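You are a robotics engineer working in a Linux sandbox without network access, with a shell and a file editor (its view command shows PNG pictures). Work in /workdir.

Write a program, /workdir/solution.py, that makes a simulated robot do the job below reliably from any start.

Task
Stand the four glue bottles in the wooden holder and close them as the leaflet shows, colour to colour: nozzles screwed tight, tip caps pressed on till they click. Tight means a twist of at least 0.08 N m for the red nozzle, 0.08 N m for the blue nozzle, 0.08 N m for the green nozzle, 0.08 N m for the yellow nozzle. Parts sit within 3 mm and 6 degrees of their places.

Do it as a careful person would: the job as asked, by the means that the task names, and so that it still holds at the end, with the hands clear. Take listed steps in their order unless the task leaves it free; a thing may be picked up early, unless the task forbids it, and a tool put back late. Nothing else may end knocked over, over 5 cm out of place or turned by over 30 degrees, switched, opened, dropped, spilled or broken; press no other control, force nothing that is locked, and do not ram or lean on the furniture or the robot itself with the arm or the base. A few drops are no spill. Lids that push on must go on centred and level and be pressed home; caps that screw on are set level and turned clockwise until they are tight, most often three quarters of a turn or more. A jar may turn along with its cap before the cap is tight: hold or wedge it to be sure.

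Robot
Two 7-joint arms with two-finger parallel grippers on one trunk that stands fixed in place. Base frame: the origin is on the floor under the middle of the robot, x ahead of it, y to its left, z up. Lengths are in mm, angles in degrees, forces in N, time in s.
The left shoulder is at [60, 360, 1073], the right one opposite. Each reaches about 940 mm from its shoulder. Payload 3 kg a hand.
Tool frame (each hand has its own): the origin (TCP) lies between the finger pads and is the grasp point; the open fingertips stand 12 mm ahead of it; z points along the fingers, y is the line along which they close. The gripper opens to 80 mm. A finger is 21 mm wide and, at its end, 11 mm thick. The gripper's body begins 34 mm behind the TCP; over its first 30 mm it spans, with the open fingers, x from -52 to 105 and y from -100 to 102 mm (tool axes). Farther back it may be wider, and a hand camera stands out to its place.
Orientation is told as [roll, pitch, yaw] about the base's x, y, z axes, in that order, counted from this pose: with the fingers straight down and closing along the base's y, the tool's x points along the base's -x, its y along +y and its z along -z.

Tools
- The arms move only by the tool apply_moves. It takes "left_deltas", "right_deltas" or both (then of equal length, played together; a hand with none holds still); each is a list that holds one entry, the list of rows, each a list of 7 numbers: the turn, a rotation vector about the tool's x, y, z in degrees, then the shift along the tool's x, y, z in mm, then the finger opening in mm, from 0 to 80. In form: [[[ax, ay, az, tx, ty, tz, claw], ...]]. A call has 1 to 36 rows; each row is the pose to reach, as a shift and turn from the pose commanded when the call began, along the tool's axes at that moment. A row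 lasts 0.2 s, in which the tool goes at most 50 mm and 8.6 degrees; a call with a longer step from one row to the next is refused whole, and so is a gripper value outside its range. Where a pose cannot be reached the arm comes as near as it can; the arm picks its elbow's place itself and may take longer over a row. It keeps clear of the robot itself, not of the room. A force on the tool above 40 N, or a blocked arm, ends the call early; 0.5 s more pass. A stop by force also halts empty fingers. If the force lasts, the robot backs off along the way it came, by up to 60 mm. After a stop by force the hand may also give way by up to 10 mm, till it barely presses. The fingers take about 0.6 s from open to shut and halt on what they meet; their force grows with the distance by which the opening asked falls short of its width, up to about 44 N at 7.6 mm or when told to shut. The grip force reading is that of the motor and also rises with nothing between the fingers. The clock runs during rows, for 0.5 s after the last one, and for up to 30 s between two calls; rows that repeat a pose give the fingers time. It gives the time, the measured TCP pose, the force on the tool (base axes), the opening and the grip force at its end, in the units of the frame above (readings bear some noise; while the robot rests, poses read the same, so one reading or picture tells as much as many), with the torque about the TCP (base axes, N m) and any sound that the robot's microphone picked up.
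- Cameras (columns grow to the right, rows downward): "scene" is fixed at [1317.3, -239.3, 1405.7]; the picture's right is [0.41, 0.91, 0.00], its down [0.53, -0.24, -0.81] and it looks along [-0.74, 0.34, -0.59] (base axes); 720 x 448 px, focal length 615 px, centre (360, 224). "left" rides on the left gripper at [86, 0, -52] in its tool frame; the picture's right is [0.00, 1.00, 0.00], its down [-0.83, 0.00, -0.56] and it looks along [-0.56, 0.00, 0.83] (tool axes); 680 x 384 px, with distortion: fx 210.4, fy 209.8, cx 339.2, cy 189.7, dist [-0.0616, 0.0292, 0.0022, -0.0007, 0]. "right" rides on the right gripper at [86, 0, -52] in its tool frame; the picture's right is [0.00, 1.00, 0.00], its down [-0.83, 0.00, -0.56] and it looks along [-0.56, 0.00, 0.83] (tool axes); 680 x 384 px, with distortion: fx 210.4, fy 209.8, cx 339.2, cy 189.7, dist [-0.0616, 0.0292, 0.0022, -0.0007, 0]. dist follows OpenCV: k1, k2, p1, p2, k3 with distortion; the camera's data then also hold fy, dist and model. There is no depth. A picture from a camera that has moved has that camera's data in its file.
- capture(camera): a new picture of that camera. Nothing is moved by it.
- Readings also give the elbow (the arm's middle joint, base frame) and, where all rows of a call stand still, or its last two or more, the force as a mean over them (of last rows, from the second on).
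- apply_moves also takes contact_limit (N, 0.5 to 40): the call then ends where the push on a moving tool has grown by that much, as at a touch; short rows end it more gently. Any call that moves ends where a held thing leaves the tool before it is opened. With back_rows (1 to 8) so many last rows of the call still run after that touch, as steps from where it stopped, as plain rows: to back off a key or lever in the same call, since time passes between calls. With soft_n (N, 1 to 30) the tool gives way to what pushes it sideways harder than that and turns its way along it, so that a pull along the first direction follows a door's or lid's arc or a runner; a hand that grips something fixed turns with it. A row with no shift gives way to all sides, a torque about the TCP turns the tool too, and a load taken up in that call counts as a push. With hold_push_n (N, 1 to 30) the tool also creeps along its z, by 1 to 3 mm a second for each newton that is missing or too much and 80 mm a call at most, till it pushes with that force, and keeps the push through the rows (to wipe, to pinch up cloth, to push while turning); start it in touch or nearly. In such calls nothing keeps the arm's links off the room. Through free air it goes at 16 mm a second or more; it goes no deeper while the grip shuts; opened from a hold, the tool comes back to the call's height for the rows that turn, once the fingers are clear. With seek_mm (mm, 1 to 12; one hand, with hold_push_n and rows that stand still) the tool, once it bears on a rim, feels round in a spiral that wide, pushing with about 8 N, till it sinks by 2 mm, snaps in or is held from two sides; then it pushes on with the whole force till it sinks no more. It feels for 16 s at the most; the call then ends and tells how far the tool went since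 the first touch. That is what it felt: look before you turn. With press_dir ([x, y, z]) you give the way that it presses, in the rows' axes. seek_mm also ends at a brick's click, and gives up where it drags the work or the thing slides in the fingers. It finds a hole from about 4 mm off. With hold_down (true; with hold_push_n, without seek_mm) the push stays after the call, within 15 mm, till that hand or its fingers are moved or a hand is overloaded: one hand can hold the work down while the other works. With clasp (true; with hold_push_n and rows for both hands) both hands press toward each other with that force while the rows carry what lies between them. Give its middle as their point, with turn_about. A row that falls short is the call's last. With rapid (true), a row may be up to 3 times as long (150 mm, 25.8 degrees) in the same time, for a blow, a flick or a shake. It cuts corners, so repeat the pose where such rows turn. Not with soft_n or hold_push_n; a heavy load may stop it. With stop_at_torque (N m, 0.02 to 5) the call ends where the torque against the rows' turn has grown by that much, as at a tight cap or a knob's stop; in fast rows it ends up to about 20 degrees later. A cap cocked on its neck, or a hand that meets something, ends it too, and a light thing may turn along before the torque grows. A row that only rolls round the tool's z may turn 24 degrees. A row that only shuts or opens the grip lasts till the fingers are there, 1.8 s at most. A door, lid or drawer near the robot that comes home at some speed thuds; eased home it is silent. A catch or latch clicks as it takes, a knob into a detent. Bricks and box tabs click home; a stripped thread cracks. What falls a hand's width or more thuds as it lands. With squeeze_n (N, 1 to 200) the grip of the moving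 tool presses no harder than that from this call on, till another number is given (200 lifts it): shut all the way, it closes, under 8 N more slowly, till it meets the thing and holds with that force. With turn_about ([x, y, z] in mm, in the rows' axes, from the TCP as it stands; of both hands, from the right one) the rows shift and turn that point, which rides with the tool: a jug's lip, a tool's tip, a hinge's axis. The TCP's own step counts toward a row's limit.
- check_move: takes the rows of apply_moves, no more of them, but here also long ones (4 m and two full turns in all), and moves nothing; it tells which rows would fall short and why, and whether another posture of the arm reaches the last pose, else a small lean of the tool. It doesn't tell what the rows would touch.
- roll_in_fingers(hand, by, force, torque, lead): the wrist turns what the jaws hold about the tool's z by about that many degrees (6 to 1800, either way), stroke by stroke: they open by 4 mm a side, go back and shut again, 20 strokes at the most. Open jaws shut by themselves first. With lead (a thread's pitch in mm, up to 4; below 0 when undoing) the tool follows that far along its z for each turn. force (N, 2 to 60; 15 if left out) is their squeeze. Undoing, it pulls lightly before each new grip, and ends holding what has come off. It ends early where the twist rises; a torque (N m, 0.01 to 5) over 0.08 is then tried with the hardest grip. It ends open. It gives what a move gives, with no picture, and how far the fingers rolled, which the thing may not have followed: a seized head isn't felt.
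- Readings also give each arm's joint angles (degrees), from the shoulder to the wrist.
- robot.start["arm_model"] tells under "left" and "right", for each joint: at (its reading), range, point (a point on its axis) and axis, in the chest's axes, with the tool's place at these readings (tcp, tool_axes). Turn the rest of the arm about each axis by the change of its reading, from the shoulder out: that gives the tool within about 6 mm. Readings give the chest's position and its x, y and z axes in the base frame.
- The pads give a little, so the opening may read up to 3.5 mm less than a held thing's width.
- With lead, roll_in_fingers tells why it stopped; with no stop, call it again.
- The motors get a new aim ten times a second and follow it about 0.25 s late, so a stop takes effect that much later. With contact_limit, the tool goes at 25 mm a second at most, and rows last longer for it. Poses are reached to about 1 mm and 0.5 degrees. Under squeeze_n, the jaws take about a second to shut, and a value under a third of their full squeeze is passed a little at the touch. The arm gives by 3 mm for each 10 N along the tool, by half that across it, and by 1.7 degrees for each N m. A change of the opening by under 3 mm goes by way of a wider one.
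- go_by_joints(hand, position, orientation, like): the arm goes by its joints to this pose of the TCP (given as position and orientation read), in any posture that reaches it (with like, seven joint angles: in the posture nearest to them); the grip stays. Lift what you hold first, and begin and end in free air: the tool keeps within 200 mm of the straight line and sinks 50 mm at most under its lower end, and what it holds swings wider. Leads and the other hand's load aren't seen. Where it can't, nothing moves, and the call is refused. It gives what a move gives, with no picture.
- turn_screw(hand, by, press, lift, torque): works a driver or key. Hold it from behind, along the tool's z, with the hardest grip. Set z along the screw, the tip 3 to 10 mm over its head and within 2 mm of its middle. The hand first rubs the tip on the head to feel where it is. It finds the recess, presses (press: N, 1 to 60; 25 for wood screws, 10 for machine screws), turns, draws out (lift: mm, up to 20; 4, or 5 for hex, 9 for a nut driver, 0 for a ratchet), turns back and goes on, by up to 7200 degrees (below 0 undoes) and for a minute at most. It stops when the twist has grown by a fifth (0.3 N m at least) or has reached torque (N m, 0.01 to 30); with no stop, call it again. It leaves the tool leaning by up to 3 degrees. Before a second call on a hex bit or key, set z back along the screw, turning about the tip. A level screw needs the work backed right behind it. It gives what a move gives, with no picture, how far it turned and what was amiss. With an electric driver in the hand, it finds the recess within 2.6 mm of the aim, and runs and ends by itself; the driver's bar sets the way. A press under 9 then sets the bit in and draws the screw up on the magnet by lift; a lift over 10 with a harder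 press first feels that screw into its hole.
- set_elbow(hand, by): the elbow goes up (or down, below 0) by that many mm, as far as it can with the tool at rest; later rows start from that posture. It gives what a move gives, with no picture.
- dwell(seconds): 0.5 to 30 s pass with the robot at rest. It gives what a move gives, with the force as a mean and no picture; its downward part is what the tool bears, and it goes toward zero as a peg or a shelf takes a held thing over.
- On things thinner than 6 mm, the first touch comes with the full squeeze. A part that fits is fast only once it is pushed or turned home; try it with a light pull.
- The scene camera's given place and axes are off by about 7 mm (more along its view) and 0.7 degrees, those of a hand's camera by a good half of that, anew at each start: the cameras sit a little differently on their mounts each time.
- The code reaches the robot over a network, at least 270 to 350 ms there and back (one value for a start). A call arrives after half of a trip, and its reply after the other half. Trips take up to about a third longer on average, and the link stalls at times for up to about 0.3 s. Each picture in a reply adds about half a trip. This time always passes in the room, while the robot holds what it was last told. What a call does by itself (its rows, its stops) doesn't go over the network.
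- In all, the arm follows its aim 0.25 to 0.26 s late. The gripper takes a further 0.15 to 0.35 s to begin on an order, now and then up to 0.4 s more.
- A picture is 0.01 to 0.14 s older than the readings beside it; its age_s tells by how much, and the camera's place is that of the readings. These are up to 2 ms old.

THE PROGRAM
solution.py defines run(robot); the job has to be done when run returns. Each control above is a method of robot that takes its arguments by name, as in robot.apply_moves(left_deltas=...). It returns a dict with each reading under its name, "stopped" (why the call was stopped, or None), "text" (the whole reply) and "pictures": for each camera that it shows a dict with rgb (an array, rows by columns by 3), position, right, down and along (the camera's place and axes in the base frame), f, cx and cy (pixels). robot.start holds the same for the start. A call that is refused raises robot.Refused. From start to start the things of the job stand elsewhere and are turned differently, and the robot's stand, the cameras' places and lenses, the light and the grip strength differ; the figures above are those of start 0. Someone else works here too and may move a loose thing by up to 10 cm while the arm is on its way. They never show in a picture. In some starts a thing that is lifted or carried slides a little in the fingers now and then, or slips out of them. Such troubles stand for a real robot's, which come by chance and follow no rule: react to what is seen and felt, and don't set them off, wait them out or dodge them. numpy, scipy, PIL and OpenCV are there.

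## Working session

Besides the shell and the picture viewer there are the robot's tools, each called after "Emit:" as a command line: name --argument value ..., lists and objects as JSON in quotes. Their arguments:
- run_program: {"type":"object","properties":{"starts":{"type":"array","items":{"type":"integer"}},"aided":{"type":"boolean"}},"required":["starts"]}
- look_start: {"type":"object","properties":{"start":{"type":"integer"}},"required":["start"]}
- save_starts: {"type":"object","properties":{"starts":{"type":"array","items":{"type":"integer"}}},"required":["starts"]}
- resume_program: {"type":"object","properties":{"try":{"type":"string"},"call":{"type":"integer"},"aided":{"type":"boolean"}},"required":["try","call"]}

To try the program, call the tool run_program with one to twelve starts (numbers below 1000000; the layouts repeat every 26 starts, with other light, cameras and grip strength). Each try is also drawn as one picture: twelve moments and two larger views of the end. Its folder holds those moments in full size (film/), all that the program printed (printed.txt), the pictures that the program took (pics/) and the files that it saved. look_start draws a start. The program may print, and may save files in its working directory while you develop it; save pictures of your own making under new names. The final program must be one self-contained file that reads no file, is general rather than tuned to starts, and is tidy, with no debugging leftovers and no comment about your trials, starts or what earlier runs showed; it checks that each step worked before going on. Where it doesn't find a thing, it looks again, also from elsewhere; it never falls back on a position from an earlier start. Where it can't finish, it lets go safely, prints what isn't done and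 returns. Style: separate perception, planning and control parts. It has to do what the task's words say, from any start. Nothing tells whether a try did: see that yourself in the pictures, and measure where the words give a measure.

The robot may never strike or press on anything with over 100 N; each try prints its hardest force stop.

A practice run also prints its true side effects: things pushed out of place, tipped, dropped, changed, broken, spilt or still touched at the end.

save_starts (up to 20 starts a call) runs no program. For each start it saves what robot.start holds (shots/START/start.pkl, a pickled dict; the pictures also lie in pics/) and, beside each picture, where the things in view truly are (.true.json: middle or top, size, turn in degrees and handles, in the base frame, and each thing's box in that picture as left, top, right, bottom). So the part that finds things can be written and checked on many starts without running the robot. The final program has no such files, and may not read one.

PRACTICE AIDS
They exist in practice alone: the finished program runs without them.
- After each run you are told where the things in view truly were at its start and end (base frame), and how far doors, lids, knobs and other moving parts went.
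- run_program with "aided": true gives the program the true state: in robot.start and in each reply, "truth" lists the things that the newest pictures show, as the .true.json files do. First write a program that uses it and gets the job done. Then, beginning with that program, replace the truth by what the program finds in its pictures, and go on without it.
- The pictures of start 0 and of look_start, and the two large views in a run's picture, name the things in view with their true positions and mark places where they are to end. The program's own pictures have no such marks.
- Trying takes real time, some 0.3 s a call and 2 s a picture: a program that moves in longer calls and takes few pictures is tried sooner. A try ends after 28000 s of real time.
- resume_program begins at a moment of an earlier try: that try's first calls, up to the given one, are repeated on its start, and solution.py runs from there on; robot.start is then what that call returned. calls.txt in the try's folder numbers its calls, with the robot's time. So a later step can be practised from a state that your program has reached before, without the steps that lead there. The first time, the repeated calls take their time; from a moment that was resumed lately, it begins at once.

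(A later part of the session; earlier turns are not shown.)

```bash
cd /workdir; cat src/a_base.py src/i_plan.py
```

```text
"""Stands four glue bottles in their holder, screws on the nozzles and presses on the tip caps.

The file has five parts: sizes and geometry, perception, planning, control, and the job that joins them.
Lengths are in mm, angles in degrees, forces in N.
"""
import itertools
from contextlib import suppress
from dataclasses import dataclass, field, replace
from functools import cached_property, lru_cache
from operator import itemgetter

import cv2
import numpy as np
from scipy.sparse.csgraph import connected_components
from scipy.spatial import ConvexHull
from scipy.spatial.distance import cdist
from scipy.spatial.transform import Rotation

# ======================================================================================================================
# Sizes and geometry
# ======================================================================================================================

HANDS = ("left", "right")
COLOURS = ("red", "blue", "green", "yellow")

# The holder's frame lies on the table under its middle: x along the pockets, the colour marks on the -y rail.
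HOLDER_SIZE = np.array([254.4, 85.0, 37.8])
HOLDER_PLATE = np.array([302.0, 85.0, 8.0])
POCKET_SIZE = np.array([32.4, 59.4])
POCKET_X = 64.0 * (np.arange(4) - 1.5)
MARK_Y = (-41.2, -31.2)

FINGERTIP = 12.0
UP = np.array([0.0, 0.0, 1.0])
TOOL_DOWN = np.diag([-1.0, 1.0, -1.0])
FIRST = itemgetter(0)


def turn(axis, degrees):
    return Rotation.from_euler(axis, degrees, degrees=True).as_matrix()


def wrap(angle, period=360.0):
    return (angle + period / 2) % period - period / 2


def heading(vector):
    return float(np.degrees(np.arctan2(vector[1], vector[0])))


def unit(vectors):
    return vectors / np.maximum(np.linalg.norm(vectors, axis=-1, keepdims=True), 1e-9)


def circle(radius, count):
    angles = np.linspace(0, 2 * np.pi, count, endpoint=False)
    return radius * np.c_[np.cos(angles), np.sin(angles), np.zeros(count)]


def ramp(values, zero, one):
    return np.clip((values - zero) / (one - zero), 0.0, 1.0)


@dataclass(frozen=True, eq=False)
class Frame:
    """A place and a set of axes."""
    p: np.ndarray
    R: np.ndarray

    @staticmethod
    def upright(x, y, z, yaw=0.0):
        return Frame(np.array([x, y, z], float), turn("z", yaw))

    @staticmethod
    def step(change):
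        """The frame of a shift (three numbers) and a rotation vector (three more)."""
        return Frame(np.array(change[:3], float), cv2.Rodrigues(np.radians(np.array(change[3:6], float)))[0])

    def __matmul__(self, other):
        return Frame(self.p + self.R @ other.p, self.R @ other.R)

    def __call__(self, points):
        return np.asarray(points, float) @ self.R.T + self.p

    @property
    def inverse(self):
        return Frame(-self.R.T @ self.p, self.R.T)

    @property
    def change(self):
        return np.r_[self.p, Rotation.from_matrix(self.R).as_rotvec(degrees=True)]

    @property
    def yaw(self):
        return heading(self.R[:, 0])

    @property
    def lean(self):
        """The angle between the frame's z and the vertical."""
        return float(np.degrees(np.arccos(np.clip(self.R[2, 2], -1.0, 1.0))))

    def shifted(self, by):
        return Frame(self.p + by, self.R)


@dataclass(frozen=True, eq=False)
class HandPose:
    """A tool pose with a level closing line: yaw about the vertical, then tilt about the closing line."""
    p: np.ndarray
    yaw: float
    tilt: float = 0.0

    @cached_property
    def frame(self):
        return Frame(np.asarray(self.p, float), turn("z", self.yaw) @ TOOL_DOWN @ turn("y", self.tilt))

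    @staticmethod
    def nearest(frame):
        yaw = heading(frame.R[:, 1]) - 90.0
        rest = (turn("z", yaw) @ TOOL_DOWN).T @ frame.R
        return HandPose(frame.p, yaw, float(np.degrees(np.arctan2(rest[0, 2], rest[2, 2]))))

    def shifted(self, by):
        return HandPose(self.p + by, self.yaw, self.tilt)

    def at_height(self, z):
        return self.shifted((z - self.p[2]) * UP)

    def towards(self, other, share):
        return HandPose(self.p + share * (other.p - self.p), self.yaw + share * (other.yaw - self.yaw),
                        self.tilt + share * (other.tilt - self.tilt))


@dataclass(frozen=True, eq=False)
class Solid:
    """A convex body: its corners, and the outward normals and offsets of its faces."""
    corners: np.ndarray
    normals: np.ndarray
    offsets: np.ndarray

    @staticmethod
    def around(corners):
        planes = np.unique(ConvexHull(corners).equations.round(3), axis=0)
        return Solid(np.array(corners, float), planes[:, :3], planes[:, 3])

    @staticmethod
    def box(low, high):
        return Solid.around(list(itertools.product(*zip(low, high))))

    def at(self, frame):
        normals = self.normals @ frame.R.T
        return Solid(frame(self.corners), normals, self.offsets - normals @ frame.p)

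    def down_to(self, level):
        """The solid together with all that lies under it."""
        return Solid.around(np.vstack([self.corners, self.corners * (1, 1, 0) + level * UP]))

    def distance(self, points):
        """How far the points are outside at the least; negative inside."""
        return ((self.normals @ points.T).T + self.offsets).max(-1)

    def hides(self, points, eye, margin):
        """Whether the solid, grown by the margin, holds each point or stands between it and the eye."""
        outside = points @ self.normals.T + self.offsets - margin
        rate = (eye - points) @ self.normals.T
        crossing = -outside / np.where(np.abs(rate) < 1e-9, 1e-9, rate)
        return (np.where(rate <= -1e-9, crossing, 0.0).max(1, initial=0.0)
                < np.where(rate > -1e-9, crossing, 1.0).min(1, initial=1.0))


def finger_solids(opening):
    """Convex pieces of the two fingers in the tool's frame."""
    sections = [(FINGERTIP, 9.0, 0.0, 11.0), (-6.0, 9.5, 0.0, 15.0), (-20.0, 10.5, 6.0, 23.0), (-36.0, 10.5, 0.0, 26.5)]
    rings = [np.array([(x, opening / 2 + y, z) for x in (-half, half) for y in (inner, outer)])
             for z, half, inner, outer in sections]
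    return [Solid.around(np.vstack(pair) * (1, side, 1)) for pair in zip(rings, rings[1:]) for side in (-1, 1)]


# ======================================================================================================================
# Planning: room for the hand, grasps and routes
# ======================================================================================================================

GRIP_HEIGHT = {BOTTLE: 86.0, NOZZLE: 16.5, CAP: 16.0}
GRIP_GAP = 15.0
LEAST_GAP = 1.5
AWKWARD = 4.0
HEADROOM = 45.0
# The hand's body in the tool's frame. Boxes: the palm, the block behind it, the camera's bracket and the camera.
HAND_BOXES = (((-33, -101, -140), (33, 102, -34)), ((-54, -17, -98), (-33, 17, -44)),
              ((33, -15, -100), (80, 15, -55)), ((80, -15, -100), (105, 15, -47)))
HAND_BALLS = (((0.0, -53.8, -72.7), 50.5), ((0.0, 52.8, -79.7), 50.5))
# How far a finger's knuckle, just behind the pad, stands out from the pad's face.
KNUCKLE = np.array([19.0, 24.0])


@lru_cache(maxsize=None)
def hand_points(opening):
    """Points all over the hand's surface, in the tool's frame."""
    points = [circle(48.0, 30) + z * UP for z in range(-280, -90, 12)]
    for low, high in HAND_BOXES:
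        axes = [np.linspace(a, b, (b - a) // 9 + 2) for a, b in zip(low, high)]
        grid = np.stack(np.meshgrid(*axes), -1).reshape(-1, 3)
        points.append(grid[((grid == low) | (grid == high)).any(1)])
    for (middle, radius), angle in itertools.product(HAND_BALLS, np.radians(np.arange(-40, 91, 10))):
        ring = circle(radius * np.cos(angle), int(36 * np.cos(angle)) + 1)
        points.append(ring + radius * np.sin(angle) * UP + middle)
    points += [np.linspace((-10, y, -4), (10, y, -4), 5) for y in np.outer((-1, 1), opening / 2 + KNUCKLE).ravel()]
    for solid in finger_solids(opening):
        points += [np.linspace(a, b, 5) for a, b in itertools.combinations(solid.corners, 2)]
    return np.unique(np.vstack(points).round(), axis=0)


def body_gap(points):
    """How far the nearest of these points, in the tool's frame, is from the hand's body."""
    boxes = [np.linalg.norm(points - np.clip(points, low, high), axis=1) for low, high in HAND_BOXES]
    balls = [np.linalg.norm(points - middle, axis=1) - radius for middle, radius in HAND_BALLS]
    return float(np.min(boxes + balls))


class Room:
    """What the hand has to stay clear of. Each solid reaches down to the table, so the way up is always free."""

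    def __init__(self, solids, table):
        self.solids = [solid.down_to(table) for solid in solids]
        self.peaks = np.array([solid.corners[solid.corners[:, 2].argmax()] for solid in solids])
        self.bounds = np.reshape([(solid.corners.min(0), solid.corners.max(0)) for solid in self.solids], (-1, 2, 3))

    def clearance(self, points, radius=0.0):
        """The gap, up to 20 mm, between the nearest solid and balls round the points."""
        gap, points = 20.0 + radius, np.asfortranarray(points)
        apart = np.maximum(self.bounds[:, 0] - points.max(0), points.min(0) - self.bounds[:, 1]).max(1)
        for k in np.argsort(apart):
            if gap <= max(apart[k], 0.0):
                break
            near = ((points > self.bounds[k, 0] - gap) & (points < self.bounds[k, 1] + gap)).all(1)
            gap = self.solids[k].distance(points[near]).min(initial=gap)
        return float(gap - radius)


@dataclass
class Grasp:
    """A hand pose round a part, the part's width between the fingers, and how much less sure the hold is."""
    pose: HandPose
    width: float
    cost: float

    @property
    def opening(self):
        return float(min(round(self.width + GRIP_GAP), 80))


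@dataclass
class Move:
    """A way to carry a part: the arm, the grasp, and the seats that the part can then be put on."""
    part: Part
    arm: object
    grasp: Grasp
    seats: list
    cost: float


@dataclass
class Drag:
    """A way to drag a part over the table: the arm, its pose on top of the part, and the shift."""
    arm: object
    pose: HandPose
    shift: np.ndarray


def grip_lines(part, step):
    """Level lines through the part's axis: their heights on the axis, headings, the widths there, and costs."""
    axes, size = part.frame.R, part.shape.size
    across = heading(axes[:, 2]) + 90
    if part.shape is not BOTTLE and abs(axes[2, 2]) > 0.97:
        height = GRIP_HEIGHT[part.shape] if axes[2, 2] > 0 else 6.0
        return [(height, line, size[0], 0.0) for line in np.arange(0.0, 180.0, 2 * step)]
    if part.shape is not BOTTLE:
        lengthwise = [(size[2] / 2, across - 90, size[2], 3.0)] if abs(axes[2, 2]) < 0.2 else []
        return [(9.0, across, size[0], 0.0), (18.0, across, size[0], 0.5), *lengthwise]
    if not part.fallen:
        return [(GRIP_HEIGHT[BOTTLE], heading(axes[:, 1]), size[1], 0.0), (78.0, heading(axes[:, 0]), size[0], 3.0)]
    sides = [k for k in (0, 1) if abs(axes[2, k]) < 0.3]
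    return [(103.5, across, NECK_WIDTH, 4.0)] + [(height, heading(axes[:, k]), size[k], cost) for k in sides
                                                 for height, cost in ((74.0, 0.0), (52.0, 0.5), (24.0, 1.5))]


def grasps(part, table, step):
    """The ways, step degrees apart, to take the part from above.

    Those like one that has failed cost more, and those like two are left out.
    """
    tilts = np.arange(-30.0, 53.0, step)
    for (height, line, width, cost), side, tilt in itertools.product(grip_lines(part, step), (-90, 90), tilts):
        lowest = table + 2.5 + FINGERTIP * np.cos(np.radians(tilt)) + 9 * abs(np.sin(np.radians(tilt)))
        point = part.frame((0.0, 0.0, height))
        pose = HandPose(point, line + side, tilt).at_height(max(point[2], lowest))
        unlike = [np.linalg.norm([*(pose.p - failed.p), wrap(pose.yaw - failed.yaw), 2 * (tilt - failed.tilt)])
                  for failed in part.failed_grasps]
        failures = ramp(np.array(unlike), 50.0, 0.0).sum()
        if failures < 1.4:
            yield Grasp(pose, width, cost + 0.04 * abs(tilt) + 5 * failures)


def standing_tilt(held):
    """The hand's tilt at which the held part (its frame in the tool's) is upright."""
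    return float(np.degrees(np.arctan2(held.R[0, 2], -held.R[2, 2])))


def holding(held, seat, yaw):
    """The hand's pose at this yaw that stands the held part upright on the seat."""
    pose = HandPose(np.zeros(3), yaw, standing_tilt(held))
    return pose.shifted(seat.p - pose.frame(held.p))


def placings(shape, held, seat):
    """The hand's poses that put the held part on the seat. A seat with a level z is a place to lay it on the table."""
    lengthwise = abs(held.R[1, 2]) > 0.7
    if seat.lean > 45:
        poses = []
        for tilt in (0.0, -25.0, 25.0) if lengthwise else wrap(standing_tilt(held) + np.array([-90.0, 90.0])):
            axis = HandPose(np.zeros(3), 0.0, tilt).frame.R @ held.R[:, 2]
            pose = HandPose(np.zeros(3), heading(seat.R[:, 2]) - heading(axis), tilt)
            lying = resting(shape, pose.frame.R @ held.R, seat.p[2])
            poses.append(pose.shifted(seat.p * (1, 1, 0) + lying.p - pose.frame(held.p)))
        return poses
    if lengthwise:
        return []
    if shape is BOTTLE:
        yaws = seat.yaw - (holding(held, seat, 0.0).frame @ held).yaw + np.array([0.0, 180.0])
    else:
        yaws = seat.yaw + np.arange(0.0, 360.0, 30.0)
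    return [holding(held, seat, yaw) for yaw in yaws]


class Planner:
    """Chooses how one part is taken and set down."""

    def __init__(self, scene, part, solids=None, least_gap=LEAST_GAP):
        self.scene, self.part, self.least_gap = scene, part, least_gap
        base = scene.base(part) if part.shape is CAP and solids is None else None
        self.solids = solids or scene.solids(part, base)
        self.room = Room(self.solids + scene.boards, scene.table)
        self.heaps = Room(scene.heaps, scene.table)
        self.base = Room(base.solids if base else [], scene.table)

    def supposing(self, frame):
        """The planner for the part if it were at this frame."""
        return Planner(self.scene, replace(self.part, frame=frame), self.solids)

    def pose_cost(self, chain, pose, opening, held=None):
        """How tight and how strained the pose is; infinite if the hand does not fit or the arm does not reach."""
        hand, table, least = hand_points(opening), self.scene.table, self.least_gap
        if pose.p[2] + (hand @ pose.frame.R[2]).min() - table < least or not chain.may_reach(pose):
            return np.inf
        points = pose.frame(hand)
        gap = min(self.room.clearance(points), body_gap(pose.frame.inverse(self.room.peaks)))
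        if gap < least or self.base.clearance(points) < least:
            return np.inf
        if held and any(solid.distance(held.inverse(hand[hand[:, 2] > -70])).min() < least
                        for solid in self.part.shape.solids):
            return np.inf
        joints = chain.solve(pose)
        if chain.spare(joints) < least - LEAST_GAP:
            return np.inf
        for points_of_arm, radius in zip(chain.wrist(joints), (WRIST_RADIUS, 0.0)):
            gap = min(gap, self.room.clearance(points_of_arm, radius), points_of_arm[:, 2].min() - radius - table)
        if gap < least:
            return np.inf
        return (3 * ramp(gap, 15.0, 0.0) ** 2 + 3 * ramp(chain.spare(joints), 30.0, 0.0) ** 2
                + 2 * ramp(self.heaps.clearance(points), 8.0, -8.0))

    def placing(self, chain, held, opening, seats, yaw):
        """The cheapest way (cost, seat, pose) to put the held part on one of the seats, coming from this yaw."""
        best = (np.inf, None, None)
        for number, seat in enumerate(seats):
            steepest = 92.0 if self.scene.on_table(seat) else 55.0
            options = [chain.wound(pose) for pose in placings(self.part.shape, held, seat) if abs(pose.tilt) < steepest]
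            for pose in sorted(options, key=lambda pose: abs(pose.yaw - yaw)):
                cost = 0.1 * number + 0.002 * abs(pose.yaw - yaw) + 0.02 * abs(pose.tilt)
                if cost < best[0]:
                    cost += self.pose_cost(chain, pose, opening, held)
                    best = min(best, (cost, seat, pose), key=FIRST)
        return best

    def carrying(self, arms, seats=None, steps=(7.5, 2.5)):
        """The cheapest move onto one of the seats, or without seats the cheapest grasp. The first arm is preferred."""
        best, onward = Move(self.part, None, None, seats, np.inf), {}
        for step in steps:
            for grasp in sorted(grasps(self.part, self.scene.table, step), key=lambda grasp: grasp.cost):
                held = grasp.pose.frame.inverse @ self.part.frame
                hold = (*(held.p / 4).round(), *(30 * held.R[:, 2]).round(),
                        *(held.R[1] * (self.part.shape is BOTTLE)).round())
                for number, arm in enumerate(arms):
                    pose = arm.chain.wound(grasp.pose)
                    cost = grasp.cost + 0.4 * number + 0.001 * abs(pose.yaw - arm.pose.yaw)
                    if cost + onward.get((arm, hold), 0.0) < best.cost:
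                        cost += self.pose_cost(arm.chain, pose, grasp.opening, held)
                        if seats is not None and cost < best.cost and (arm, hold) not in onward:
                            onward[arm, hold] = self.placing(arm.chain, held, grasp.opening, seats, pose.yaw)[0]
                        cost += onward.get((arm, hold), 0.0)
                        if cost < best.cost:
                            best = Move(self.part, arm, grasp, seats, cost)
            if best.cost < AWKWARD + 2 * (seats is not None):
                break
        return best

    def next_move(self, arms, aside):
        """The move that gets the part farthest: onto its seat, else upright onto the table, else to lie better."""
        def choices():
            if not aside:
                yield [self.scene.seat(self.part, SET)]
            if self.carrying(arms).arm:
                yield self.free_seats()
                if self.part.fallen:
                    yield from self.lying_seats(arms)

        moves = (self.carrying(arms, seats) for seats in choices() if seats)
        return next((move for move in moves if move.arm), None)

    def adjusted(self, move, before):
        """The move's grasp, now that the part is seen a little off its frame before; None if that no longer fits."""
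        now, pose, chain = self.part.frame, move.grasp.pose, move.arm.chain
        spin = heading((now.R @ before.R.T)[:, 0])
        grasp = Grasp(HandPose(now(before.inverse(pose.p)), pose.yaw + spin, pose.tilt), move.grasp.width, 0.0)
        held = grasp.pose.frame.inverse @ now
        return grasp if self.pose_cost(chain, chain.wound(grasp.pose), grasp.opening, held) < np.inf else None

    def from_above(self, arms, point, opening, shift=0.0, tilts=(0.0,)):
        """The best arm and pose for work with the TCP at this point, also all along a shift from it; or None.

        A tilt turns the hand about its fingertips.
        """
        best = (np.inf, None)
        for tilt, (number, arm), wrist in itertools.product(tilts, enumerate(arms), range(-150, 61, 15)):
            pose = HandPose(point, arm.chain.azimuth(point) + arm.chain.sense * wrist, tilt)
            pose = pose.shifted(-FINGERTIP * (UP + pose.frame.R[:, 2]))
            cost = 0.4 * number + 0.004 * abs(wrist + 45) + 0.1 * abs(tilt)
            shares = np.linspace(0, 1, int(np.ceil(np.linalg.norm(shift) / 30)) + 1)
            for share in shares:
                if cost < best[0]:
                    cost += self.pose_cost(arm.chain, pose.shifted(share * shift), opening) / len(shares)
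            best = min(best, (cost, (arm, pose)), key=FIRST)
        return best[1]

    def slides(self):
        """The shifts by which the part can slide over the table without meeting anything."""
        scene, frame, table = self.scene, self.part.frame, self.scene.known_table
        surface, middle = frame(self.part.shape.seams[::5]), frame(self.part.shape.middle)
        rooms = [Room([solid], scene.table) for solid in self.solids + scene.boards + scene.heaps]
        gaps = [min(room.clearance(surface), 5.0) - 1.0 for room in rooms]

        def free(shift):
            return (table.distance(middle + shift) <= max(table.distance(middle), 0.0)
                    and all(room.clearance(surface + shift) > gap for room, gap in zip(rooms, gaps)))

        for way in circle(1.0, 16) @ turn("z", heading(frame.R[:, 2])).T:
            yield from itertools.takewhile(free, np.outer(np.arange(15.0, 151.0, 15.0), way))

    def dragging(self, arms):
        """A way to drag the part, with the shut fingertips on top of it, to where it can be taken; or None."""
        frame, shape, drags = self.part.frame, self.part.shape, []
        touch = frame(shape.middle) * (1, 1, 0) + (frame(shape.seams)[:, 2].max() + FINGERTIP) * UP

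        def cost(shift):
            toppling = 6 * self.part.on_edge * abs(unit(shift) @ frame.R[:, 1])
            grasping = self.supposing(frame.shifted(shift)).carrying(arms, None, (15.0,)).cost
            return grasping + toppling + 0.02 * np.linalg.norm(shift)

        for total, shift in sorted(((cost(shift), shift) for shift in self.slides()), key=FIRST):
            if total < np.inf and len(drags) < 4 and all(np.linalg.norm(shift - drag.shift) > 25 for drag in drags):
                choice = self.from_above(arms, touch, 0.0, shift, (0.0, -20.0, 20.0, -35.0, 35.0, 48.0))
                drags += [Drag(*choice, shift)] if choice else []
        useful = (drag for drag in drags if self.supposing(frame.shifted(drag.shift)).next_move(arms, False))
        return next(itertools.chain(useful, drags), None)

    def free_spots(self):
        """Places on the bare table: roomy ones near the robot first, away from any other part that has fallen."""
        scene, table, chosen = self.scene, self.scene.known_table, []
        xs, ys, _ = (np.arange(low, high, 15.0) for low, high in zip(table.corners.min(0), table.corners.max(0)))
        spots = np.array([(x, y, scene.table) for x in xs for y in ys])
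        fixed, anything = (np.min([solid.distance(spots + 3 * UP) for solid in solids], axis=0) for solids in
                           (scene.holder.solids + scene.boards, self.room.solids + self.heaps.solids))
        hardship = (np.linalg.norm(spots[:, :2] - (450.0, 0.0), axis=1) - 4 * np.minimum(fixed, 80.0)
                    - 6 * np.minimum(anything, 55.0) + 4 * np.maximum(table.distance(spots), -25.0))
        for other in scene.parts.values():
            if other.fallen and other is not self.part:
                hardship += 8 * np.maximum(200.0 - np.linalg.norm(spots - other.frame(other.shape.middle), axis=1), 0.0)
        free = (table.distance(spots) < 0) & (anything > self.part.shape.size[0] / 2 + 13)
        for spot in spots[free][np.argsort(hardship[free])]:
            if len(chosen) < 10 and all(np.linalg.norm(other - spot) > 50 for other in chosen):
                chosen.append(spot)
        return chosen

    def free_seats(self):
        """Frames in which the part could stand on the bare table."""
        yaws = self.scene.holder.frame.yaw + np.array([90.0, 0.0] if self.part.shape is BOTTLE else [0.0])
        return [Frame.upright(*spot[:2], self.scene.table, yaw) for spot in self.free_spots() for yaw in yaws]

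    def lying_seats(self, arms):
        """Lists of ways to lay a fallen part from which it could be stood up: easily, spot by spot, then at all."""
        shape, awkward = self.part.shape, []
        standing = self.free_seats() if shape is BOTTLE else [self.scene.home(self.part).shifted(6.0 * UP)]
        roll = turn("z", 90 * self.part.on_edge)
        for spot in self.free_spots():
            easy = []
            for yaw in np.arange(0.0, 360.0, 45.0):
                lying = resting(shape, turn("z", yaw) @ turn("x", 90) @ roll, self.scene.table)
                frame = lying.shifted((spot - lying(shape.middle)) * (1, 1, 0))
                if min(room.clearance(frame(shape.seams[::7])) for room in (self.room, self.heaps)) > 8:
                    cost = self.supposing(frame).carrying(arms, standing, (7.5,)).cost
                    if cost < np.inf:
                        seat = Frame(frame.p * (1, 1, 0) + self.scene.table * UP, frame.R)
                        (easy if cost < AWKWARD + 3 else awkward).append(seat)
            yield easy
        yield awkward


def route(scene, chain, start, goal, load=()):
    """Poses high over all that stands on the table, from above the start to above the goal.

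    The arm can go by its joints from each to the next. load holds the corners of what the hand carries.
    """
    points = np.vstack([hand_points(80.0)[::5], (0.0, 0.0, 15.0), *load])
    goal, boards = chain.wound(goal), Room(scene.boards, scene.table)
    poses = [start.towards(goal, share) for share in np.linspace(0, 1, 7)]
    unseen = scene.table + BOTTLE.size[2] + (0.0 if load else HOLDER_SIZE[2])
    top = max(unseen, *(solid.corners[:, 2].max() for solid in scene.solids()))
    height = top + HEADROOM + max(-(points @ pose.frame.R.T)[:, 2].min() for pose in poses)
    poses = [pose.at_height(max(pose.p[2], height)) for pose in poses]
    anchor = chain.shoulder + 450.0 * unit((scene.holder.frame.p - chain.shoulder) * (1, 1, 0))

    def clear(frame):
        return frame(points)[:, 2].min() > top + HEADROOM / 2 and boards.clearance(frame(points)) > 12

    def drawn_in(pose):
        options = (pose.shifted(share * (anchor - pose.p) * (1, 1, 0)) for share in np.linspace(0, 1, 8))
        return next((option for option in options if chain.ease(option) > 3 and clear(option.frame)), pose)

    def legs(first, last):
        ends = chain.solve(poses[first]), chain.solve(poses[last])
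        if last - first == 1 or all(end is not None for end in ends) and all(
                clear(chain.forward(joints)[0]) for joints in np.linspace(*ends, 9)[1:-1]):
            return [poses[last]]
        middle = (first + last) // 2
        poses[middle] = drawn_in(poses[middle])
        return legs(first, middle) + legs(middle, last)

    return [poses[0], *legs(0, len(poses) - 1)]


def viewing_poses(scene, chain, point):
    """Hand poses, clear of everything, from which a place on the table is seen from different sides."""
    boards = Room(scene.boards, scene.table)
    for wrist, height in ((0, 200), (-170, 190), (-85, 210), (80, 190), (-40, 280), (-130, 280)):
        yaw = chain.azimuth(point) + chain.sense * wrist
        above = HandPose(point * (1, 1, 0) + turn("z", yaw) @ (-75.0, 0.0, scene.table + height), yaw, 5.0)
        inward = unit((scene.holder.frame.p - point) * (1, 1, 0))
        options = (chain.nearest_easy(above.shifted(distance * inward)) for distance in (0, 50, 100))
        yield from itertools.islice(
            (pose for pose in options if pose and boards.clearance(pose.frame(hand_points(80.0))) > 15), 1)
```

```bash
cd /workdir; cat src/k_arm.py src/z_job.py src/h_kin.py
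```

```text
# ======================================================================================================================
# Control: moving one arm
# ======================================================================================================================

MOST_ROWS = 36


class Trouble(Exception):
    """A step did not work."""


class Refusal(Trouble):
    """The robot would not begin a move."""


class Arm:
    """One arm. It keeps track of the commanded pose, from which the robot counts each call's rows."""

    def __init__(self, robot, hand):
        self.robot, self.hand, self.reply = robot, hand, robot.start
        chest = Frame(np.array(robot.start["chest position"], float), np.array(robot.start["chest axes"], float).T)
        self.chain = Chain(robot.start["arm_model"][hand], chest)
        self.mount = Mount(robot.start["pictures"][hand], self.tool)
        self.first_view = View(robot.start["pictures"][hand], self.mount, self.tool, self.opening)
        self.commanded = self.tool
        self.claw = float(np.clip(round(self.opening), 0, 80))
        self.sounds = ""

    def read(self, name):
        return np.array(self.reply[f"{self.hand}_{name}"], float)

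    @property
    def tool(self):
        return Frame(self.read("position"), turn("xyz", self.read("orientation")) @ TOOL_DOWN)

    @property
    def opening(self):
        return float(self.read("opening"))

    @property
    def pose(self):
        return self.chain.wound(HandPose.nearest(self.commanded), self.read("joint angles")[6])

    def call(self, tool, **arguments):
        """Calls one of the robot's tools that move, and keeps its readings and what was heard."""
        try:
            self.reply = tool(**arguments)
        except self.robot.Refused as refusal:
            raise Refusal(f"the robot refused a move of the {self.hand} hand ({refusal})") from refusal
        self.sounds += f"{self.reply.get('heard') or ''} "

    def play(self, frames, **options):
        """Runs through these tool frames, one a row. Gives the reason if the robot stopped early."""
        for first in range(0, len(frames), MOST_ROWS):
            batch = frames[first:first + MOST_ROWS]
            changes = [(self.commanded.inverse @ frame).change for frame in batch]
            rows = [[*map(float, change[3:]), *map(float, change[:3]), float(self.claw)] for change in changes]
            self.call(self.robot.apply_moves, **{f"{self.hand}_deltas": [rows]}, **options)
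            if self.reply["stopped"]:
                self.commanded = self.tool
                return self.reply["stopped"]
            self.commanded = batch[-1]
        return None

    def glide(self, *goals, step=40.0, **options):
        """Moves along straight legs through the poses, slowing down at the end of the last."""
        frames, here = [], self.pose
        for number, goal in enumerate(goals, 1):
            goal = self.chain.wound(goal)
            rows = max(np.linalg.norm(goal.p - here.p) / step,
                       np.hypot(goal.yaw - here.yaw, goal.tilt - here.tilt) / 8.0, 1e-3)
            shares = np.arange(1, np.ceil(rows) + 1) / np.ceil(rows)
            if number == len(goals) and step > 10 and rows > 0.2:
                shares = np.r_[shares[:-1], 1 - np.array([0.4, 0.1, 0.0]) / np.ceil(rows)]
            frames += [here.towards(goal, share).frame for share in shares]
            here = goal
        return self.play(frames, **options)

    def go(self, *goals, **options):
        """A move through free air, which has to arrive."""
        self.glide(*goals, **options)
        self.check_arrival(goals[-1].frame)

    def check_arrival(self, frame):
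        miss = (self.tool.inverse @ frame).change
        if self.reply["stopped"] or np.linalg.norm(miss[:3]) > 8 or np.linalg.norm(miss[3:]) > 3:
            self.commanded = self.tool
            raise Trouble(f"the {self.hand} hand did not arrive ({self.reply['stopped'] or 'out of reach'})")

    def swing(self, goal):
        """A long move by the joints, which ends with the elbow up."""
        joints = self.chain.solve(goal)
        if joints is None:
            self.go(goal)
        else:
            self.go_by_joints(goal.frame, joints, 2)

    def go_by_joints(self, frame, joints, halvings):
        """Where the robot refuses the move, it is made in halves, and in the end in a straight leg."""
        orientation = Rotation.from_matrix(frame.R @ TOOL_DOWN).as_euler("xyz", degrees=True)
        try:
            self.call(self.robot.go_by_joints, hand=self.hand, position=frame.p.tolist(),
                      orientation=orientation.tolist(), like=joints.tolist())
            self.commanded = frame
            self.check_arrival(frame)
        except Refusal:
            if not halvings:
                self.go(HandPose.nearest(frame))
                return
            middle = (self.read("joint angles") + joints) / 2
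            self.go_by_joints(self.chain.forward(middle)[0], middle, halvings - 1)
            self.go_by_joints(frame, joints, halvings - 1)

    def settle(self, pose, tolerance):
        """Goes to the pose, and comes down to it afresh while the hand reads too far to one side."""
        self.go(pose, step=8.0)
        for _ in range(4):
            if np.linalg.norm((self.tool.p - pose.p)[:2]) < tolerance:
                break
            self.go(pose.shifted(2.5 * UP), pose, step=1.3)

    def lower(self, z, step, force):
        """Goes straight down to this height or to a touch. Tells whether it was stopped."""
        return bool(self.glide(self.pose.at_height(z), step=step, contact_limit=force))

    def rise(self, by, step=15.0):
        self.go(self.pose.shifted(by * UP), step=step)

    def jaws(self, opening, **options):
        """Opens or shuts the fingers and waits until they are still."""
        self.claw = opening
        self.play([self.commanded], **options)
        if opening and abs(self.opening - opening) > 3:
            self.wait()

    def wait(self):
        self.play([self.commanded] * 3)

    def roll(self, degrees, **options):
        """Turns what is between the fingers, stroke by stroke. Gives the reason why it stopped."""
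        self.call(self.robot.roll_in_fingers, hand=self.hand, by=degrees, **options)
        self.commanded, self.claw = self.tool, float(np.clip(round(self.opening), 0, 80))
        return self.reply["stopped"] or ""

    def look(self):
        picture = self.robot.capture(camera=self.hand)["pictures"][self.hand]
        return View(picture, self.mount, self.tool, self.opening)


# ======================================================================================================================
# The job
# ======================================================================================================================

MOST_STEPS = 120
# A step may also fail in its sums, as with a picture that shows next to nothing.
FAILURES = (Trouble, ValueError, RuntimeError, cv2.error)


def work_through(worker, agenda):
    for skill, part in itertools.islice(iter(agenda.next_step, None), MOST_STEPS):
        try:
            getattr(worker, skill)(part)
        except FAILURES as trouble:
            print(f"Setback: {trouble}.")
            part.setbacks += 1
            worker.recover()


def run(robot):
    worker = Worker(robot)
    try:
        worker.survey()
        agenda = Agenda(worker.scene, worker.arms)
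        work_through(worker, agenda)
        worker.inspect()
        work_through(worker, agenda)
    except FAILURES as trouble:
        print(f"Stopped: {trouble}.")
    finally:
        worker.draw_back()
    left = [str(part) for part in worker.scene.parts.values() if not part.done] if worker.scene else ["everything"]
    print(f"Not done: {', '.join(left)}." if left else "All four bottles stand closed in the holder.")

# ======================================================================================================================
# Planning: what an arm can reach
# ======================================================================================================================

WRIST_RADIUS = 54.0
WRIST_LENGTH = 207.0
WRIST_OFFSET = 88.0
ARM_LENGTH = 725.0


class Chain:
    """An arm's kinematics, from the model that the robot gives."""

    def __init__(self, model, chest):
        self.zero = np.array(model["at"], float)
        self.limits = np.array(model["range"], float)
        self.points = chest(model["point"])
        self.axes = unit(np.array(model["axis"], float) @ chest.R.T)
        self.tool = chest @ Frame(np.array(model["tcp"], float),
                                  Rotation.from_matrix(np.array(model["tool_axes"], float).T).as_matrix())
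        self.shoulder = self.points[0]
        self.sense = float(np.sign(self.shoulder[1] - chest.p[1]))

    def forward(self, joints):
        """The tool's frame, and a point on each joint's axis with the axis."""
        p, R, axes, points = np.zeros(3), np.eye(3), [], []
        for axis, point, angle in zip(self.axes, self.points, np.radians(joints - self.zero)):
            axes.append(R @ axis)
            points.append(p + R @ point)
            R = R @ cv2.Rodrigues(axis * angle)[0]
            p = points[-1] - R @ point
        return Frame(p, R) @ self.tool, np.array(points), np.array(axes)

    def azimuth(self, point):
        return heading(point - self.shoulder)

    def wound(self, pose, wrist=None):
        """The same pose, its yaw counted as the last joint would wind to it (or has wound, at that angle)."""
        middle = self.azimuth(pose.p) + self.sense * (self.limits[6].mean() if wrist is None else wrist)
        return HandPose(pose.p, middle + wrap(pose.yaw - middle), pose.tilt)

    def may_reach(self, pose):
        """A quick test that rules out the poses that are plainly too far away."""
        way = pose.frame((0.0, 0.0, -WRIST_LENGTH)) - self.shoulder
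        return np.hypot(np.linalg.norm(way[:2]) - WRIST_OFFSET, way[2]) < ARM_LENGTH

    def solve(self, pose):
        """The joints of the elbow-up posture at this pose, or None where it is out of reach."""
        if not self.may_reach(pose):
            return None
        azimuth = self.azimuth(pose.frame((0.0, 0.0, -WRIST_LENGTH)))
        joints = np.array([-self.sense * azimuth, 25.0, 0.0, 105.0, 0.0, 50.0,
                           self.sense * (self.wound(pose).yaw - azimuth)])
        scale, goal = np.array([1, 1, 1, 5, 5, 5.0]), pose.frame
        for _ in range(25):
            tool, points, axes = self.forward(joints)
            error = np.r_[goal.p - tool.p, np.degrees(cv2.Rodrigues(goal.R @ tool.R.T)[0].ravel())] * scale
            if np.linalg.norm(error) < 0.5:
                return joints
            jacobian = np.vstack([np.radians(np.cross(axes, tool.p - points)).T, axes.T])
            jacobian = np.delete(jacobian * scale[:, None], 2, axis=1)
            step = np.linalg.solve(jacobian.T @ jacobian + 0.05 * np.eye(6), jacobian.T @ error)
            joints = joints + np.insert(step * min(1.0, 25 / np.abs(step).max()), 2, 0.0)
        return None

    def spare(self, joints):
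        """Degrees to spare before a joint's limit, a stretched elbow or a straight wrist; negative if none."""
        if joints is None:
            return -90.0
        return float(min((joints - self.limits[:, 0]).min() - 8, (self.limits[:, 1] - joints).min() - 8,
                         joints[3] - 34, joints[5] - 2))

    def ease(self, pose):
        return self.spare(self.solve(pose))

    def wrist(self, joints):
        """The middles of balls of WRIST_RADIUS that hold the wrist and the forearm, and the rim of the wrist's end."""
        tool, points, _ = self.forward(joints)
        bulge = unit(np.cross(points[5] - tool.p, tool.R[:, 2]))
        forearm = np.linspace(points[5], points[3], 6)[1:4]
        end = Frame(points[5] + 133.0 * bulge, np.c_[tool.R[:, 2], np.cross(bulge, tool.R[:, 2]), bulge])
        return (np.vstack([points[5] + np.outer((-15, 30, 75), bulge), forearm, forearm[0] + 60 * bulge]),
                end(circle(48.0, 20)))

    def nearest_easy(self, pose):
        """The pose, drawn towards the shoulder as far as it takes to be within easy reach."""
        inward = unit((self.shoulder - pose.p) * (1, 1, 0))
        for distance in range(0, 240, 20):
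            if self.ease(pose.shifted(distance * inward)) > 12:
                return pose.shifted(distance * inward)
        return None

    @property
    def aloft(self):
        """A height at which the hand is clear of whatever may stand on a table."""
        return float(self.shoulder[2] + 110.0)

    @property
    def rest(self):
        """High in front of the own shoulder, out of the other arm's way."""
        return HandPose(self.shoulder + (250.0, 0.0, 330.0), 0.0)


# Wrist angle, tilt, height over the table, and offset of the hand from the spot, along its view and along the holder.
SURVEY = ((80, 15, 230, 0, -70), (35, -12, 175, -50, 40), (-10, 20, 270, -30, 0), (-85, 0, 200, -20, 80),
          (-130, 25, 175, 30, 0), (-170, 5, 220, -20, -70))


def survey_poses(chain, holder):
    """Hand poses from which the holder and the table round it are seen from all sides."""
    for wrist, tilt, height, ahead, along in SURVEY:
        yaw = chain.azimuth(holder.frame.p) + chain.sense * wrist
        spot = holder.frame((along, 0.0, height)) + turn("z", yaw)[:, 0] * ahead
        pose = chain.nearest_easy(HandPose(spot, yaw, tilt))
        if pose:
            yield pose
```

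```bash
cd /workdir; cat src/m_skills.py
```

```text
# ======================================================================================================================
# Control: the skills
# ======================================================================================================================

SQUEEZE = {BOTTLE: 30.0, NOZZLE: 30.0, CAP: 200.0}
SEATED = {BOTTLE: 9.0, NOZZLE: 2.5, CAP: 6.0}
TOUCH = 5.0
TIGHT_TWIST = 0.15
LOOK_HEIGHT = 45.0
# How far the hand is sent past the touch for dragging; the arm gives, and presses with about 8 N.
DRAG_PRESS = 7.0
# Offsets from a seat that are tried in turn, across the closing line of the fingers and along it.
NUDGES = ((0, 0), (1.2, 0), (-1.2, 0), (0, 1.2), (0, -1.2), (2.5, 0), (-2.5, 0))
# Places in the holder's frame round which a lost part is looked for.
SEARCH_PLACES = ((0, 0), (-130, -110), (130, -110), (130, 130), (-130, 130), (330, -80), (330, 120))


@dataclass
class Load:
    """A part between the fingers: its frame in the tool's, and the grasp that took it."""
    arm: Arm
    part: Part
    held: Frame
    grasp: Grasp

    @property
    def gripped(self):
        """Whether the fingers stand as wide as the grasp has them."""
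        return self.grasp.width - 5.0 < self.arm.opening < self.grasp.width + 4.0

    @property
    def present(self):
        """Whether the fingers carry it at all. A bottle that has slid may still hang by its neck."""
        return self.gripped or self.part.shape is BOTTLE and self.arm.opening > 2.5

    @property
    def frame(self):
        return self.arm.tool @ self.held

    def check(self):
        if not self.gripped:
            raise Trouble(f"the {self.part} has slid out of its grasp")


class Worker:
    """Both arms at work in the scene. The first of them works, while the other rests out of its way."""

    def __init__(self, robot):
        self.arms = [Arm(robot, hand) for hand in HANDS]
        self.scene = self.move = self.load = None

    # ---- getting about

    def take_turn(self, arm):
        if arm is not self.arms[0]:
            self.park(self.arms[0])
            self.arms.reverse()

    def park(self, arm):
        if self.scene:
            self.travel(arm, arm.chain.rest)
        else:
            self.travel_blind(arm, arm.chain.rest)

    def travel_blind(self, arm, goal):
        """A move while the room is not yet known: straight up, across over everything, and down."""
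        chain = arm.chain
        if arm.pose.p[2] < chain.aloft - 10:
            arm.glide(arm.pose.at_height(chain.aloft))
        if goal.p[2] < chain.aloft - 10:
            arm.swing(chain.nearest_easy(goal.at_height(chain.aloft)) or goal.at_height(chain.aloft))
        arm.swing(goal)

    def travel(self, arm, goal):
        load = [self.load.held(solid.corners) for solid in self.load.part.shape.solids] if self.load else []
        above, *others = route(self.scene, arm.chain, arm.pose, goal, load)
        if above.p[2] > arm.pose.p[2] + 1:
            arm.go(above)
        for pose in others:
            arm.swing(pose)
        if self.load:
            self.load.check()
        if others[-1].p[2] > goal.p[2] or abs(arm.opening - arm.claw) > 3 and not self.load:
            arm.go(goal)

    # ---- looking

    def survey(self):
        """Finds the holder, the cameras' mounts and everything on the table."""
        views = [arm.first_view for arm in self.arms]
        holder = self.first_sight(views)
        self.park(self.arms[1])
        for arm in list(self.arms):
            self.take_turn(arm)
            views += self.look_over_holder(arm, holder)
        holder = calibrate(views)
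        if holder is None:
            raise Trouble("the holder does not show from close by")
        self.scene = Scene(holder, views)

    def look_over_holder(self, arm, holder):
        """Pictures from all round the holder. The hand comes in from above, and does so again after a failed move."""
        views, inside = [], False
        for pose in survey_poses(arm.chain, holder):
            try:
                if inside:
                    arm.swing(pose)
                else:
                    self.travel_blind(arm, pose)
                views.append(arm.look())
                inside = True
            except Trouble:
                inside = False
        return views

    def first_sight(self, views):
        """A rough pose of the holder, from the pictures at hand or else from new ones high over the table."""
        spotted = list(filter(None, map(spot_holder, views)))
        for arm, ahead, yaw in itertools.product(list(self.arms), (450.0, 620.0), (0.0, -90.0)):
            if spotted:
                break
            self.park(self.arms[1])
            self.take_turn(arm)
            lookout = HandPose(arm.chain.shoulder * (1, 0.2, 1) + (ahead, 0.0, 0.0), arm.chain.sense * yaw)
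            self.travel_blind(arm, lookout.at_height(arm.chain.aloft))
            spotted = list(filter(None, [spot_holder(arm.look())]))
        if not spotted:
            raise Trouble("the holder is nowhere to be seen")
        return max(spotted, key=lambda found: found[1].agreement)[0]

    def look_round(self, point, count):
        """Pictures of a place from several sides."""
        arm = min(self.arms, key=lambda arm: np.linalg.norm(arm.chain.shoulder - point) - 60 * (arm is self.arms[0]))
        self.take_turn(arm)
        arm.claw, views = 80.0, []
        for pose in itertools.islice(viewing_poses(self.scene, arm.chain, point), count):
            self.travel(arm, pose)
            views.append(arm.look())
        return views

    def seek(self, part):
        """Finds a part whose place is not known: where it was last, then all round the holder."""
        scene, best = self.scene, (0.0, None)
        places = [] if part.last_place is None else [part.last_place]
        for place in places + [scene.holder.frame((x, y, 0.0)) for x, y in SEARCH_PLACES]:
            views = self.look_round(place, 4)
            if not views:
                continue
            scene.check_stacks(views)
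            if scene.find_on_seat(part, views):
                return
            best = max(best, scene.best_pose(part, views, place, 280.0, fallen=True), key=FIRST)
            part.frame = best[1] if best[0] > SURELY_SEEN else None
            scene.follow_moved(views, part)
            if part.frame:
                break
        part.frame = best[1]
        if part.frame is None:
            part.vain_searches += 1
            raise Trouble(f"the {part} is nowhere to be seen")
        scene.map_surroundings()

    def inspect(self):
        """A last look at the closed bottles. A cap that does not show on its nozzle counts as not done."""
        views = self.look_round(self.scene.holder.frame.p, 3)
        for part in self.scene.parts.values():
            if views and part.shape is CAP and part.done and not self.scene.is_seated(part, views):
                part.forget()

    # ---- taking and setting down

    def take(self, part, aside):
        """Picks the part up, after a look from just above it. Gives the seats that the grasp was chosen for."""
        for _ in range(4):
            self.move = move = Planner(self.scene, part).next_move(self.arms, aside)
            if move is None:
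                if not aside:
                    part.forget()
                raise Trouble(f"there is no way to grasp the {part}")
            self.take_turn(move.arm)
            move.arm.claw = move.grasp.opening
            self.travel(move.arm, move.grasp.pose.shifted(LOOK_HEIGHT * UP))
            view, before = move.arm.look(), part.frame
            confirmed = self.scene.confirm(part, view)
            if not confirmed and not self.scene.find(part, [view], before.p, 130.0):
                part.forget()
                raise Trouble(f"the {part} is not where it was seen")
            self.scene.follow_moved([view], part)
            grasp = Planner(self.scene, part).adjusted(move, before) if confirmed else None
            if grasp:
                self.grip(move.arm, part, grasp)
                return move.seats
        raise Trouble(f"the {part} does not stay where it was seen")

    def grip(self, arm, part, grasp):
        """From just above the part: down round it, shut the fingers, and lift."""
        arm.settle(grasp.pose.shifted((LOOK_HEIGHT - 8) * UP), 1.2)
        if arm.lower(grasp.pose.p[2], 3.0, TOUCH) and arm.tool.p[2] > grasp.pose.p[2] + 2.5:
            raise Trouble(f"the hand met something over the {part}")
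        held = arm.tool.inverse @ part.frame
        arm.jaws(0.0, squeeze_n=SQUEEZE[part.shape])
        off_centre = held((0.0, 0.0, held.inverse.p[2]))[1]
        self.load = Load(arm, part, held.shifted((0.0, -off_centre, 0.0)), grasp)
        part.forget()
        if not self.load.gripped:
            self.load = None
            arm.jaws(grasp.opening)
            raise Trouble(f"the fingers did not close on the {part}")
        arm.rise(20.0, step=8.0)

    def choose_seat(self, seats):
        """A seat for the load and the hand's pose there. A hold that is a little off the plan may fit more tightly."""
        load, arm = self.load, self.load.arm
        for least_gap in (LEAST_GAP, 0.0):
            planner = Planner(self.scene, load.part, least_gap=least_gap)
            _, seat, pose = planner.placing(arm.chain, load.held, load.grasp.opening, seats, arm.pose.yaw)
            if seat:
                return seat, pose
        raise Trouble(f"the {load.part} cannot be set down as it is held")

    def offer(self, seats, rim):
        """Carries the load to just over one of the seats, rim mm higher, and measures how it sits in the hand."""
        load, arm = self.load, self.load.arm
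        for _ in range(3):
            load.check()
            seat, pose = self.choose_seat(seats)
            hover = pose.shifted((rim + 16.0) * UP)
            if np.linalg.norm((arm.commanded.inverse @ hover.frame).change) < 25:
                arm.go(hover, step=8.0)
            else:
                self.travel(arm, hover)
            view = arm.look()
            held = self.scene.in_hand(load.part, load.held, view) if load.gripped else None
            if held is None:
                raise Trouble(f"the {load.part} is not properly between the fingers")
            slid, load.held = (load.held.inverse @ held).change, held
            if np.linalg.norm(slid[3:5]) < 5 and np.linalg.norm(slid[:3]) < 8:
                return view, seat
        raise Trouble(f"the {load.part} keeps moving in the fingers")

    def pose_for(self, seat):
        """The hand's pose, nearest to its present one, that puts the load on the seat."""
        load, here = self.load, self.load.arm.pose
        return min(placings(load.part.shape, load.held, seat), key=lambda pose: abs(wrap(pose.yaw - here.yaw)))

    def set_on(self):
        """Sets the load on its seat and keeps hold of it."""
        load, arm, part, scene = self.load, self.load.arm, self.load.part, self.scene
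        depth, arm.sounds, seat = RIM[part.shape] - SET[part.shape], "", None
        for nudge in NUDGES:
            view, _ = self.offer([scene.seat(part, SET)], depth)
            measured = scene.measure_seat(part, view)
            # A seat that is gone after a try has come up with the part, and has to go back down with it.
            caught, seat = measured is None, measured or seat
            if seat is None:
                raise Trouble(f"the seat of the {part} is not as expected")
            pose = self.pose_for(seat)
            pose = pose.shifted(turn("z", pose.yaw) @ (*nudge, 0.0) * (not caught))
            arm.settle(pose.shifted((depth + 4.0) * UP), 0.5)
            arm.lower(pose.p[2] - 7.0, 1.5, TOUCH)
            load.check()
            if "snap" in arm.sounds or load.frame.p[2] - seat.p[2] < SEATED[part.shape] + 2.5 * caught:
                part.frame, part.placed = seat, True
                return
            arm.rise(max(pose.p[2] + depth + 16.0 - arm.tool.p[2], 2.0), step=6.0)
        raise Trouble(f"the {part} does not go onto its seat")

    def put_down(self, seats):
        """Puts the load on one of these places on the table."""
        load, arm = self.load, self.load.arm
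        _, seat = self.offer(seats, 0.0)
        pose = self.pose_for(seat)
        arm.go(pose.shifted(6.0 * UP), step=8.0)
        if not arm.lower(pose.p[2] - 8.0, 1.5, TOUCH):
            raise Trouble(f"the {load.part} did not meet the table")
        load.part.frame = seat if seat.lean < 45 else pose.frame @ load.held
        self.let_go()

    def let_go(self):
        load, self.load, self.move = self.load, None, None
        load.arm.jaws(load.grasp.opening)
        load.arm.rise(LOOK_HEIGHT, step=10.0)

    # ---- closing

    def come_above(self, part, height, opening):
        """Brings an upright hand over a part on its seat. Gives the arm and its pose at this height of the part."""
        choice = Planner(self.scene, part).from_above(self.arms, part.frame((0.0, 0.0, height)), opening)
        if not choice:
            raise Trouble(f"no hand reaches the {part} from straight above")
        arm, pose = choice
        self.take_turn(arm)
        arm.claw = max(opening, 40.0)
        self.travel(arm, pose.at_height(part.frame.p[2] + GRIP_HEIGHT[part.shape] + LOOK_HEIGHT))
        self.check_seated(arm, part)
        return arm, HandPose(part.frame((0.0, 0.0, height)), pose.yaw)

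    def check_seated(self, arm, part):
        if not self.scene.is_seated(part, [arm.look()]):
            part.forget()
            raise Trouble(f"the {part} does not show on its seat")

    def screw_tight(self, nozzle):
        """Turns a nozzle that sits on its neck until the twist says that it is tight."""
        opening = float(round(NOZZLE.size[0] + GRIP_GAP))
        arm, pose = self.come_above(nozzle, GRIP_HEIGHT[NOZZLE], opening)
        arm.settle(pose.shifted(20.0 * UP), 0.6)
        if arm.lower(pose.p[2], 3.0, TOUCH):
            raise Trouble(f"the fingers met something beside the {nozzle}")
        stop = arm.roll(1100.0, force=20.0, torque=TIGHT_TWIST, lead=THREAD_LEAD)
        arm.jaws(opening)
        arm.rise(LOOK_HEIGHT)
        self.check_seated(arm, nozzle)
        if "torque" not in stop or self.scene.proud(nozzle) > 2.0:
            raise Trouble(f"the {nozzle} did not come tight")

    def press_held(self):
        """Presses the cap that the fingers hold onto its nozzle. Tells whether it clicked."""
        arm = self.load.arm
        for force in (14.0, 20.0):
            if "snap" not in arm.sounds:
                arm.lower(arm.tool.p[2] - 12.0, 1.0, force)
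        return "snap" in arm.sounds

    def press_from_above(self, cap):
        """Presses a cap that sits on its nozzle home with the shut fingertips."""
        arm, pose = self.come_above(cap, CAP.size[2] + FINGERTIP, 0.0)
        arm.jaws(0.0, squeeze_n=15.0)
        arm.settle(pose.shifted(5.0 * UP), 0.8)
        arm.lower(pose.p[2] - 14.0, 1.0, 22.0)
        arm.rise(LOOK_HEIGHT - 15.0)
        arm.jaws(40.0)
        self.check_seated(arm, cap)
        if self.scene.proud(cap) > 2.0:
            raise Trouble(f"the {cap} did not go home")

    # ---- whole steps

    def carry(self, part):
        """Takes the part to its seat or, where no grasp does for that, to a better place on the table."""
        seats = self.take(part, aside=False)
        if self.scene.on_table(seats[0]):
            self.put_down(seats)
            return
        self.set_on()
        clicked = part.shape is CAP and self.press_held()
        self.let_go()
        if part.shape is not NOZZLE:
            self.check_seated(self.arms[0], part)
        part.done = clicked

    def assemble(self, part):
        """Brings one part from wherever it is to its finished state."""
        if part.frame is None:
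            self.seek(part)
        for _ in range(4):
            if not part.placed:
                self.carry(part)
        if not part.placed:
            raise Trouble(f"no grasp on the {part} does for its seat")
        if part.shape is NOZZLE:
            self.screw_tight(part)
        if part.shape is CAP and not part.done:
            self.press_from_above(part)
        part.done = True

    def move_aside(self, part):
        """Takes a part from a place that the full holder would wall in, and puts it where there is room."""
        self.put_down(self.take(part, aside=True))

    def drag(self, part):
        """Drags a part clear, with the shut fingertips pressed on top of it. It is then looked for afresh."""
        drag = Planner(self.scene, part).dragging(self.arms)
        if drag is None:
            raise Trouble(f"there is no way to drag the {part}")
        arm = drag.arm
        self.take_turn(arm)
        arm.claw = 60.0
        self.travel(arm, drag.pose.shifted(LOOK_HEIGHT * UP))
        confirmed = self.scene.confirm(part, arm.look())
        part.forget(drag.pose.p + drag.shift / 2)
        if not confirmed:
            raise Trouble(f"the {part} is not where it was seen")
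        arm.jaws(0.0, squeeze_n=15.0)
        if not arm.lower(drag.pose.p[2] - 20.0, 2.0, TOUCH) or arm.tool.p[2] > drag.pose.p[2] + 10.0:
            raise Trouble(f"the fingertips did not come down on the {part}")
        pressing = arm.pose.shifted(-DRAG_PRESS * UP)
        arm.glide(pressing, step=2.0)
        arm.glide(pressing.shifted(drag.shift), step=3.0, contact_limit=10.0)
        arm.rise(LOOK_HEIGHT, step=8.0)

    # ---- after a trouble

    def recover(self):
        """Frees the hand without dropping what it holds, and lifts it clear.

        A grasp that failed is noted, and its part will be looked at afresh.
        """
        arm, load, move, self.move = self.arms[0], self.load, self.move, None
        arm.wait()
        for rescue in (self.stand_on_table, self.lower_to_table):
            if self.load and load.present and not load.part.placed:
                with suppress(Trouble):
                    rescue()
        if self.load and not load.part.placed:
            load.part.forget(load.frame(load.part.shape.middle))
        with suppress(Trouble):
            if self.load:
                self.let_go()
            else:
                arm.rise(LOOK_HEIGHT, step=10.0)
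        if move:
            move.part.failed_grasps.append(move.grasp.pose)
            if move.part.frame and not move.part.placed:
                move.part.forget()

    def stand_on_table(self):
        self.load.arm.rise(20.0, step=8.0)
        self.put_down(Planner(self.scene, self.load.part).free_seats())

    def lower_to_table(self):
        """Lowers the load, however it is held, until it touches: over a free place if the arm gets there."""
        load, arm = self.load, self.load.arm
        planner, taken = Planner(self.scene, load.part), load.grasp.pose
        for spot, turned in itertools.product(planner.free_spots(), (0, 45, -45, 90, -90)):
            down = HandPose(spot * (1, 1, 0) + taken.p[2] * UP, arm.pose.yaw + turned, taken.tilt)
            if planner.pose_cost(arm.chain, down, load.grasp.opening) < np.inf:
                with suppress(Trouble):
                    self.travel(arm, down.shifted(60.0 * UP))
                break
        if load.present:
            arm.lower(self.scene.table + FINGERTIP, 2.0, TOUCH)

    def draw_back(self):
        """Lets go of whatever is still held, and takes the working hand away from the table."""
        with suppress(Trouble):
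            if self.load:
                self.recover()
            self.park(self.arms[0])
```

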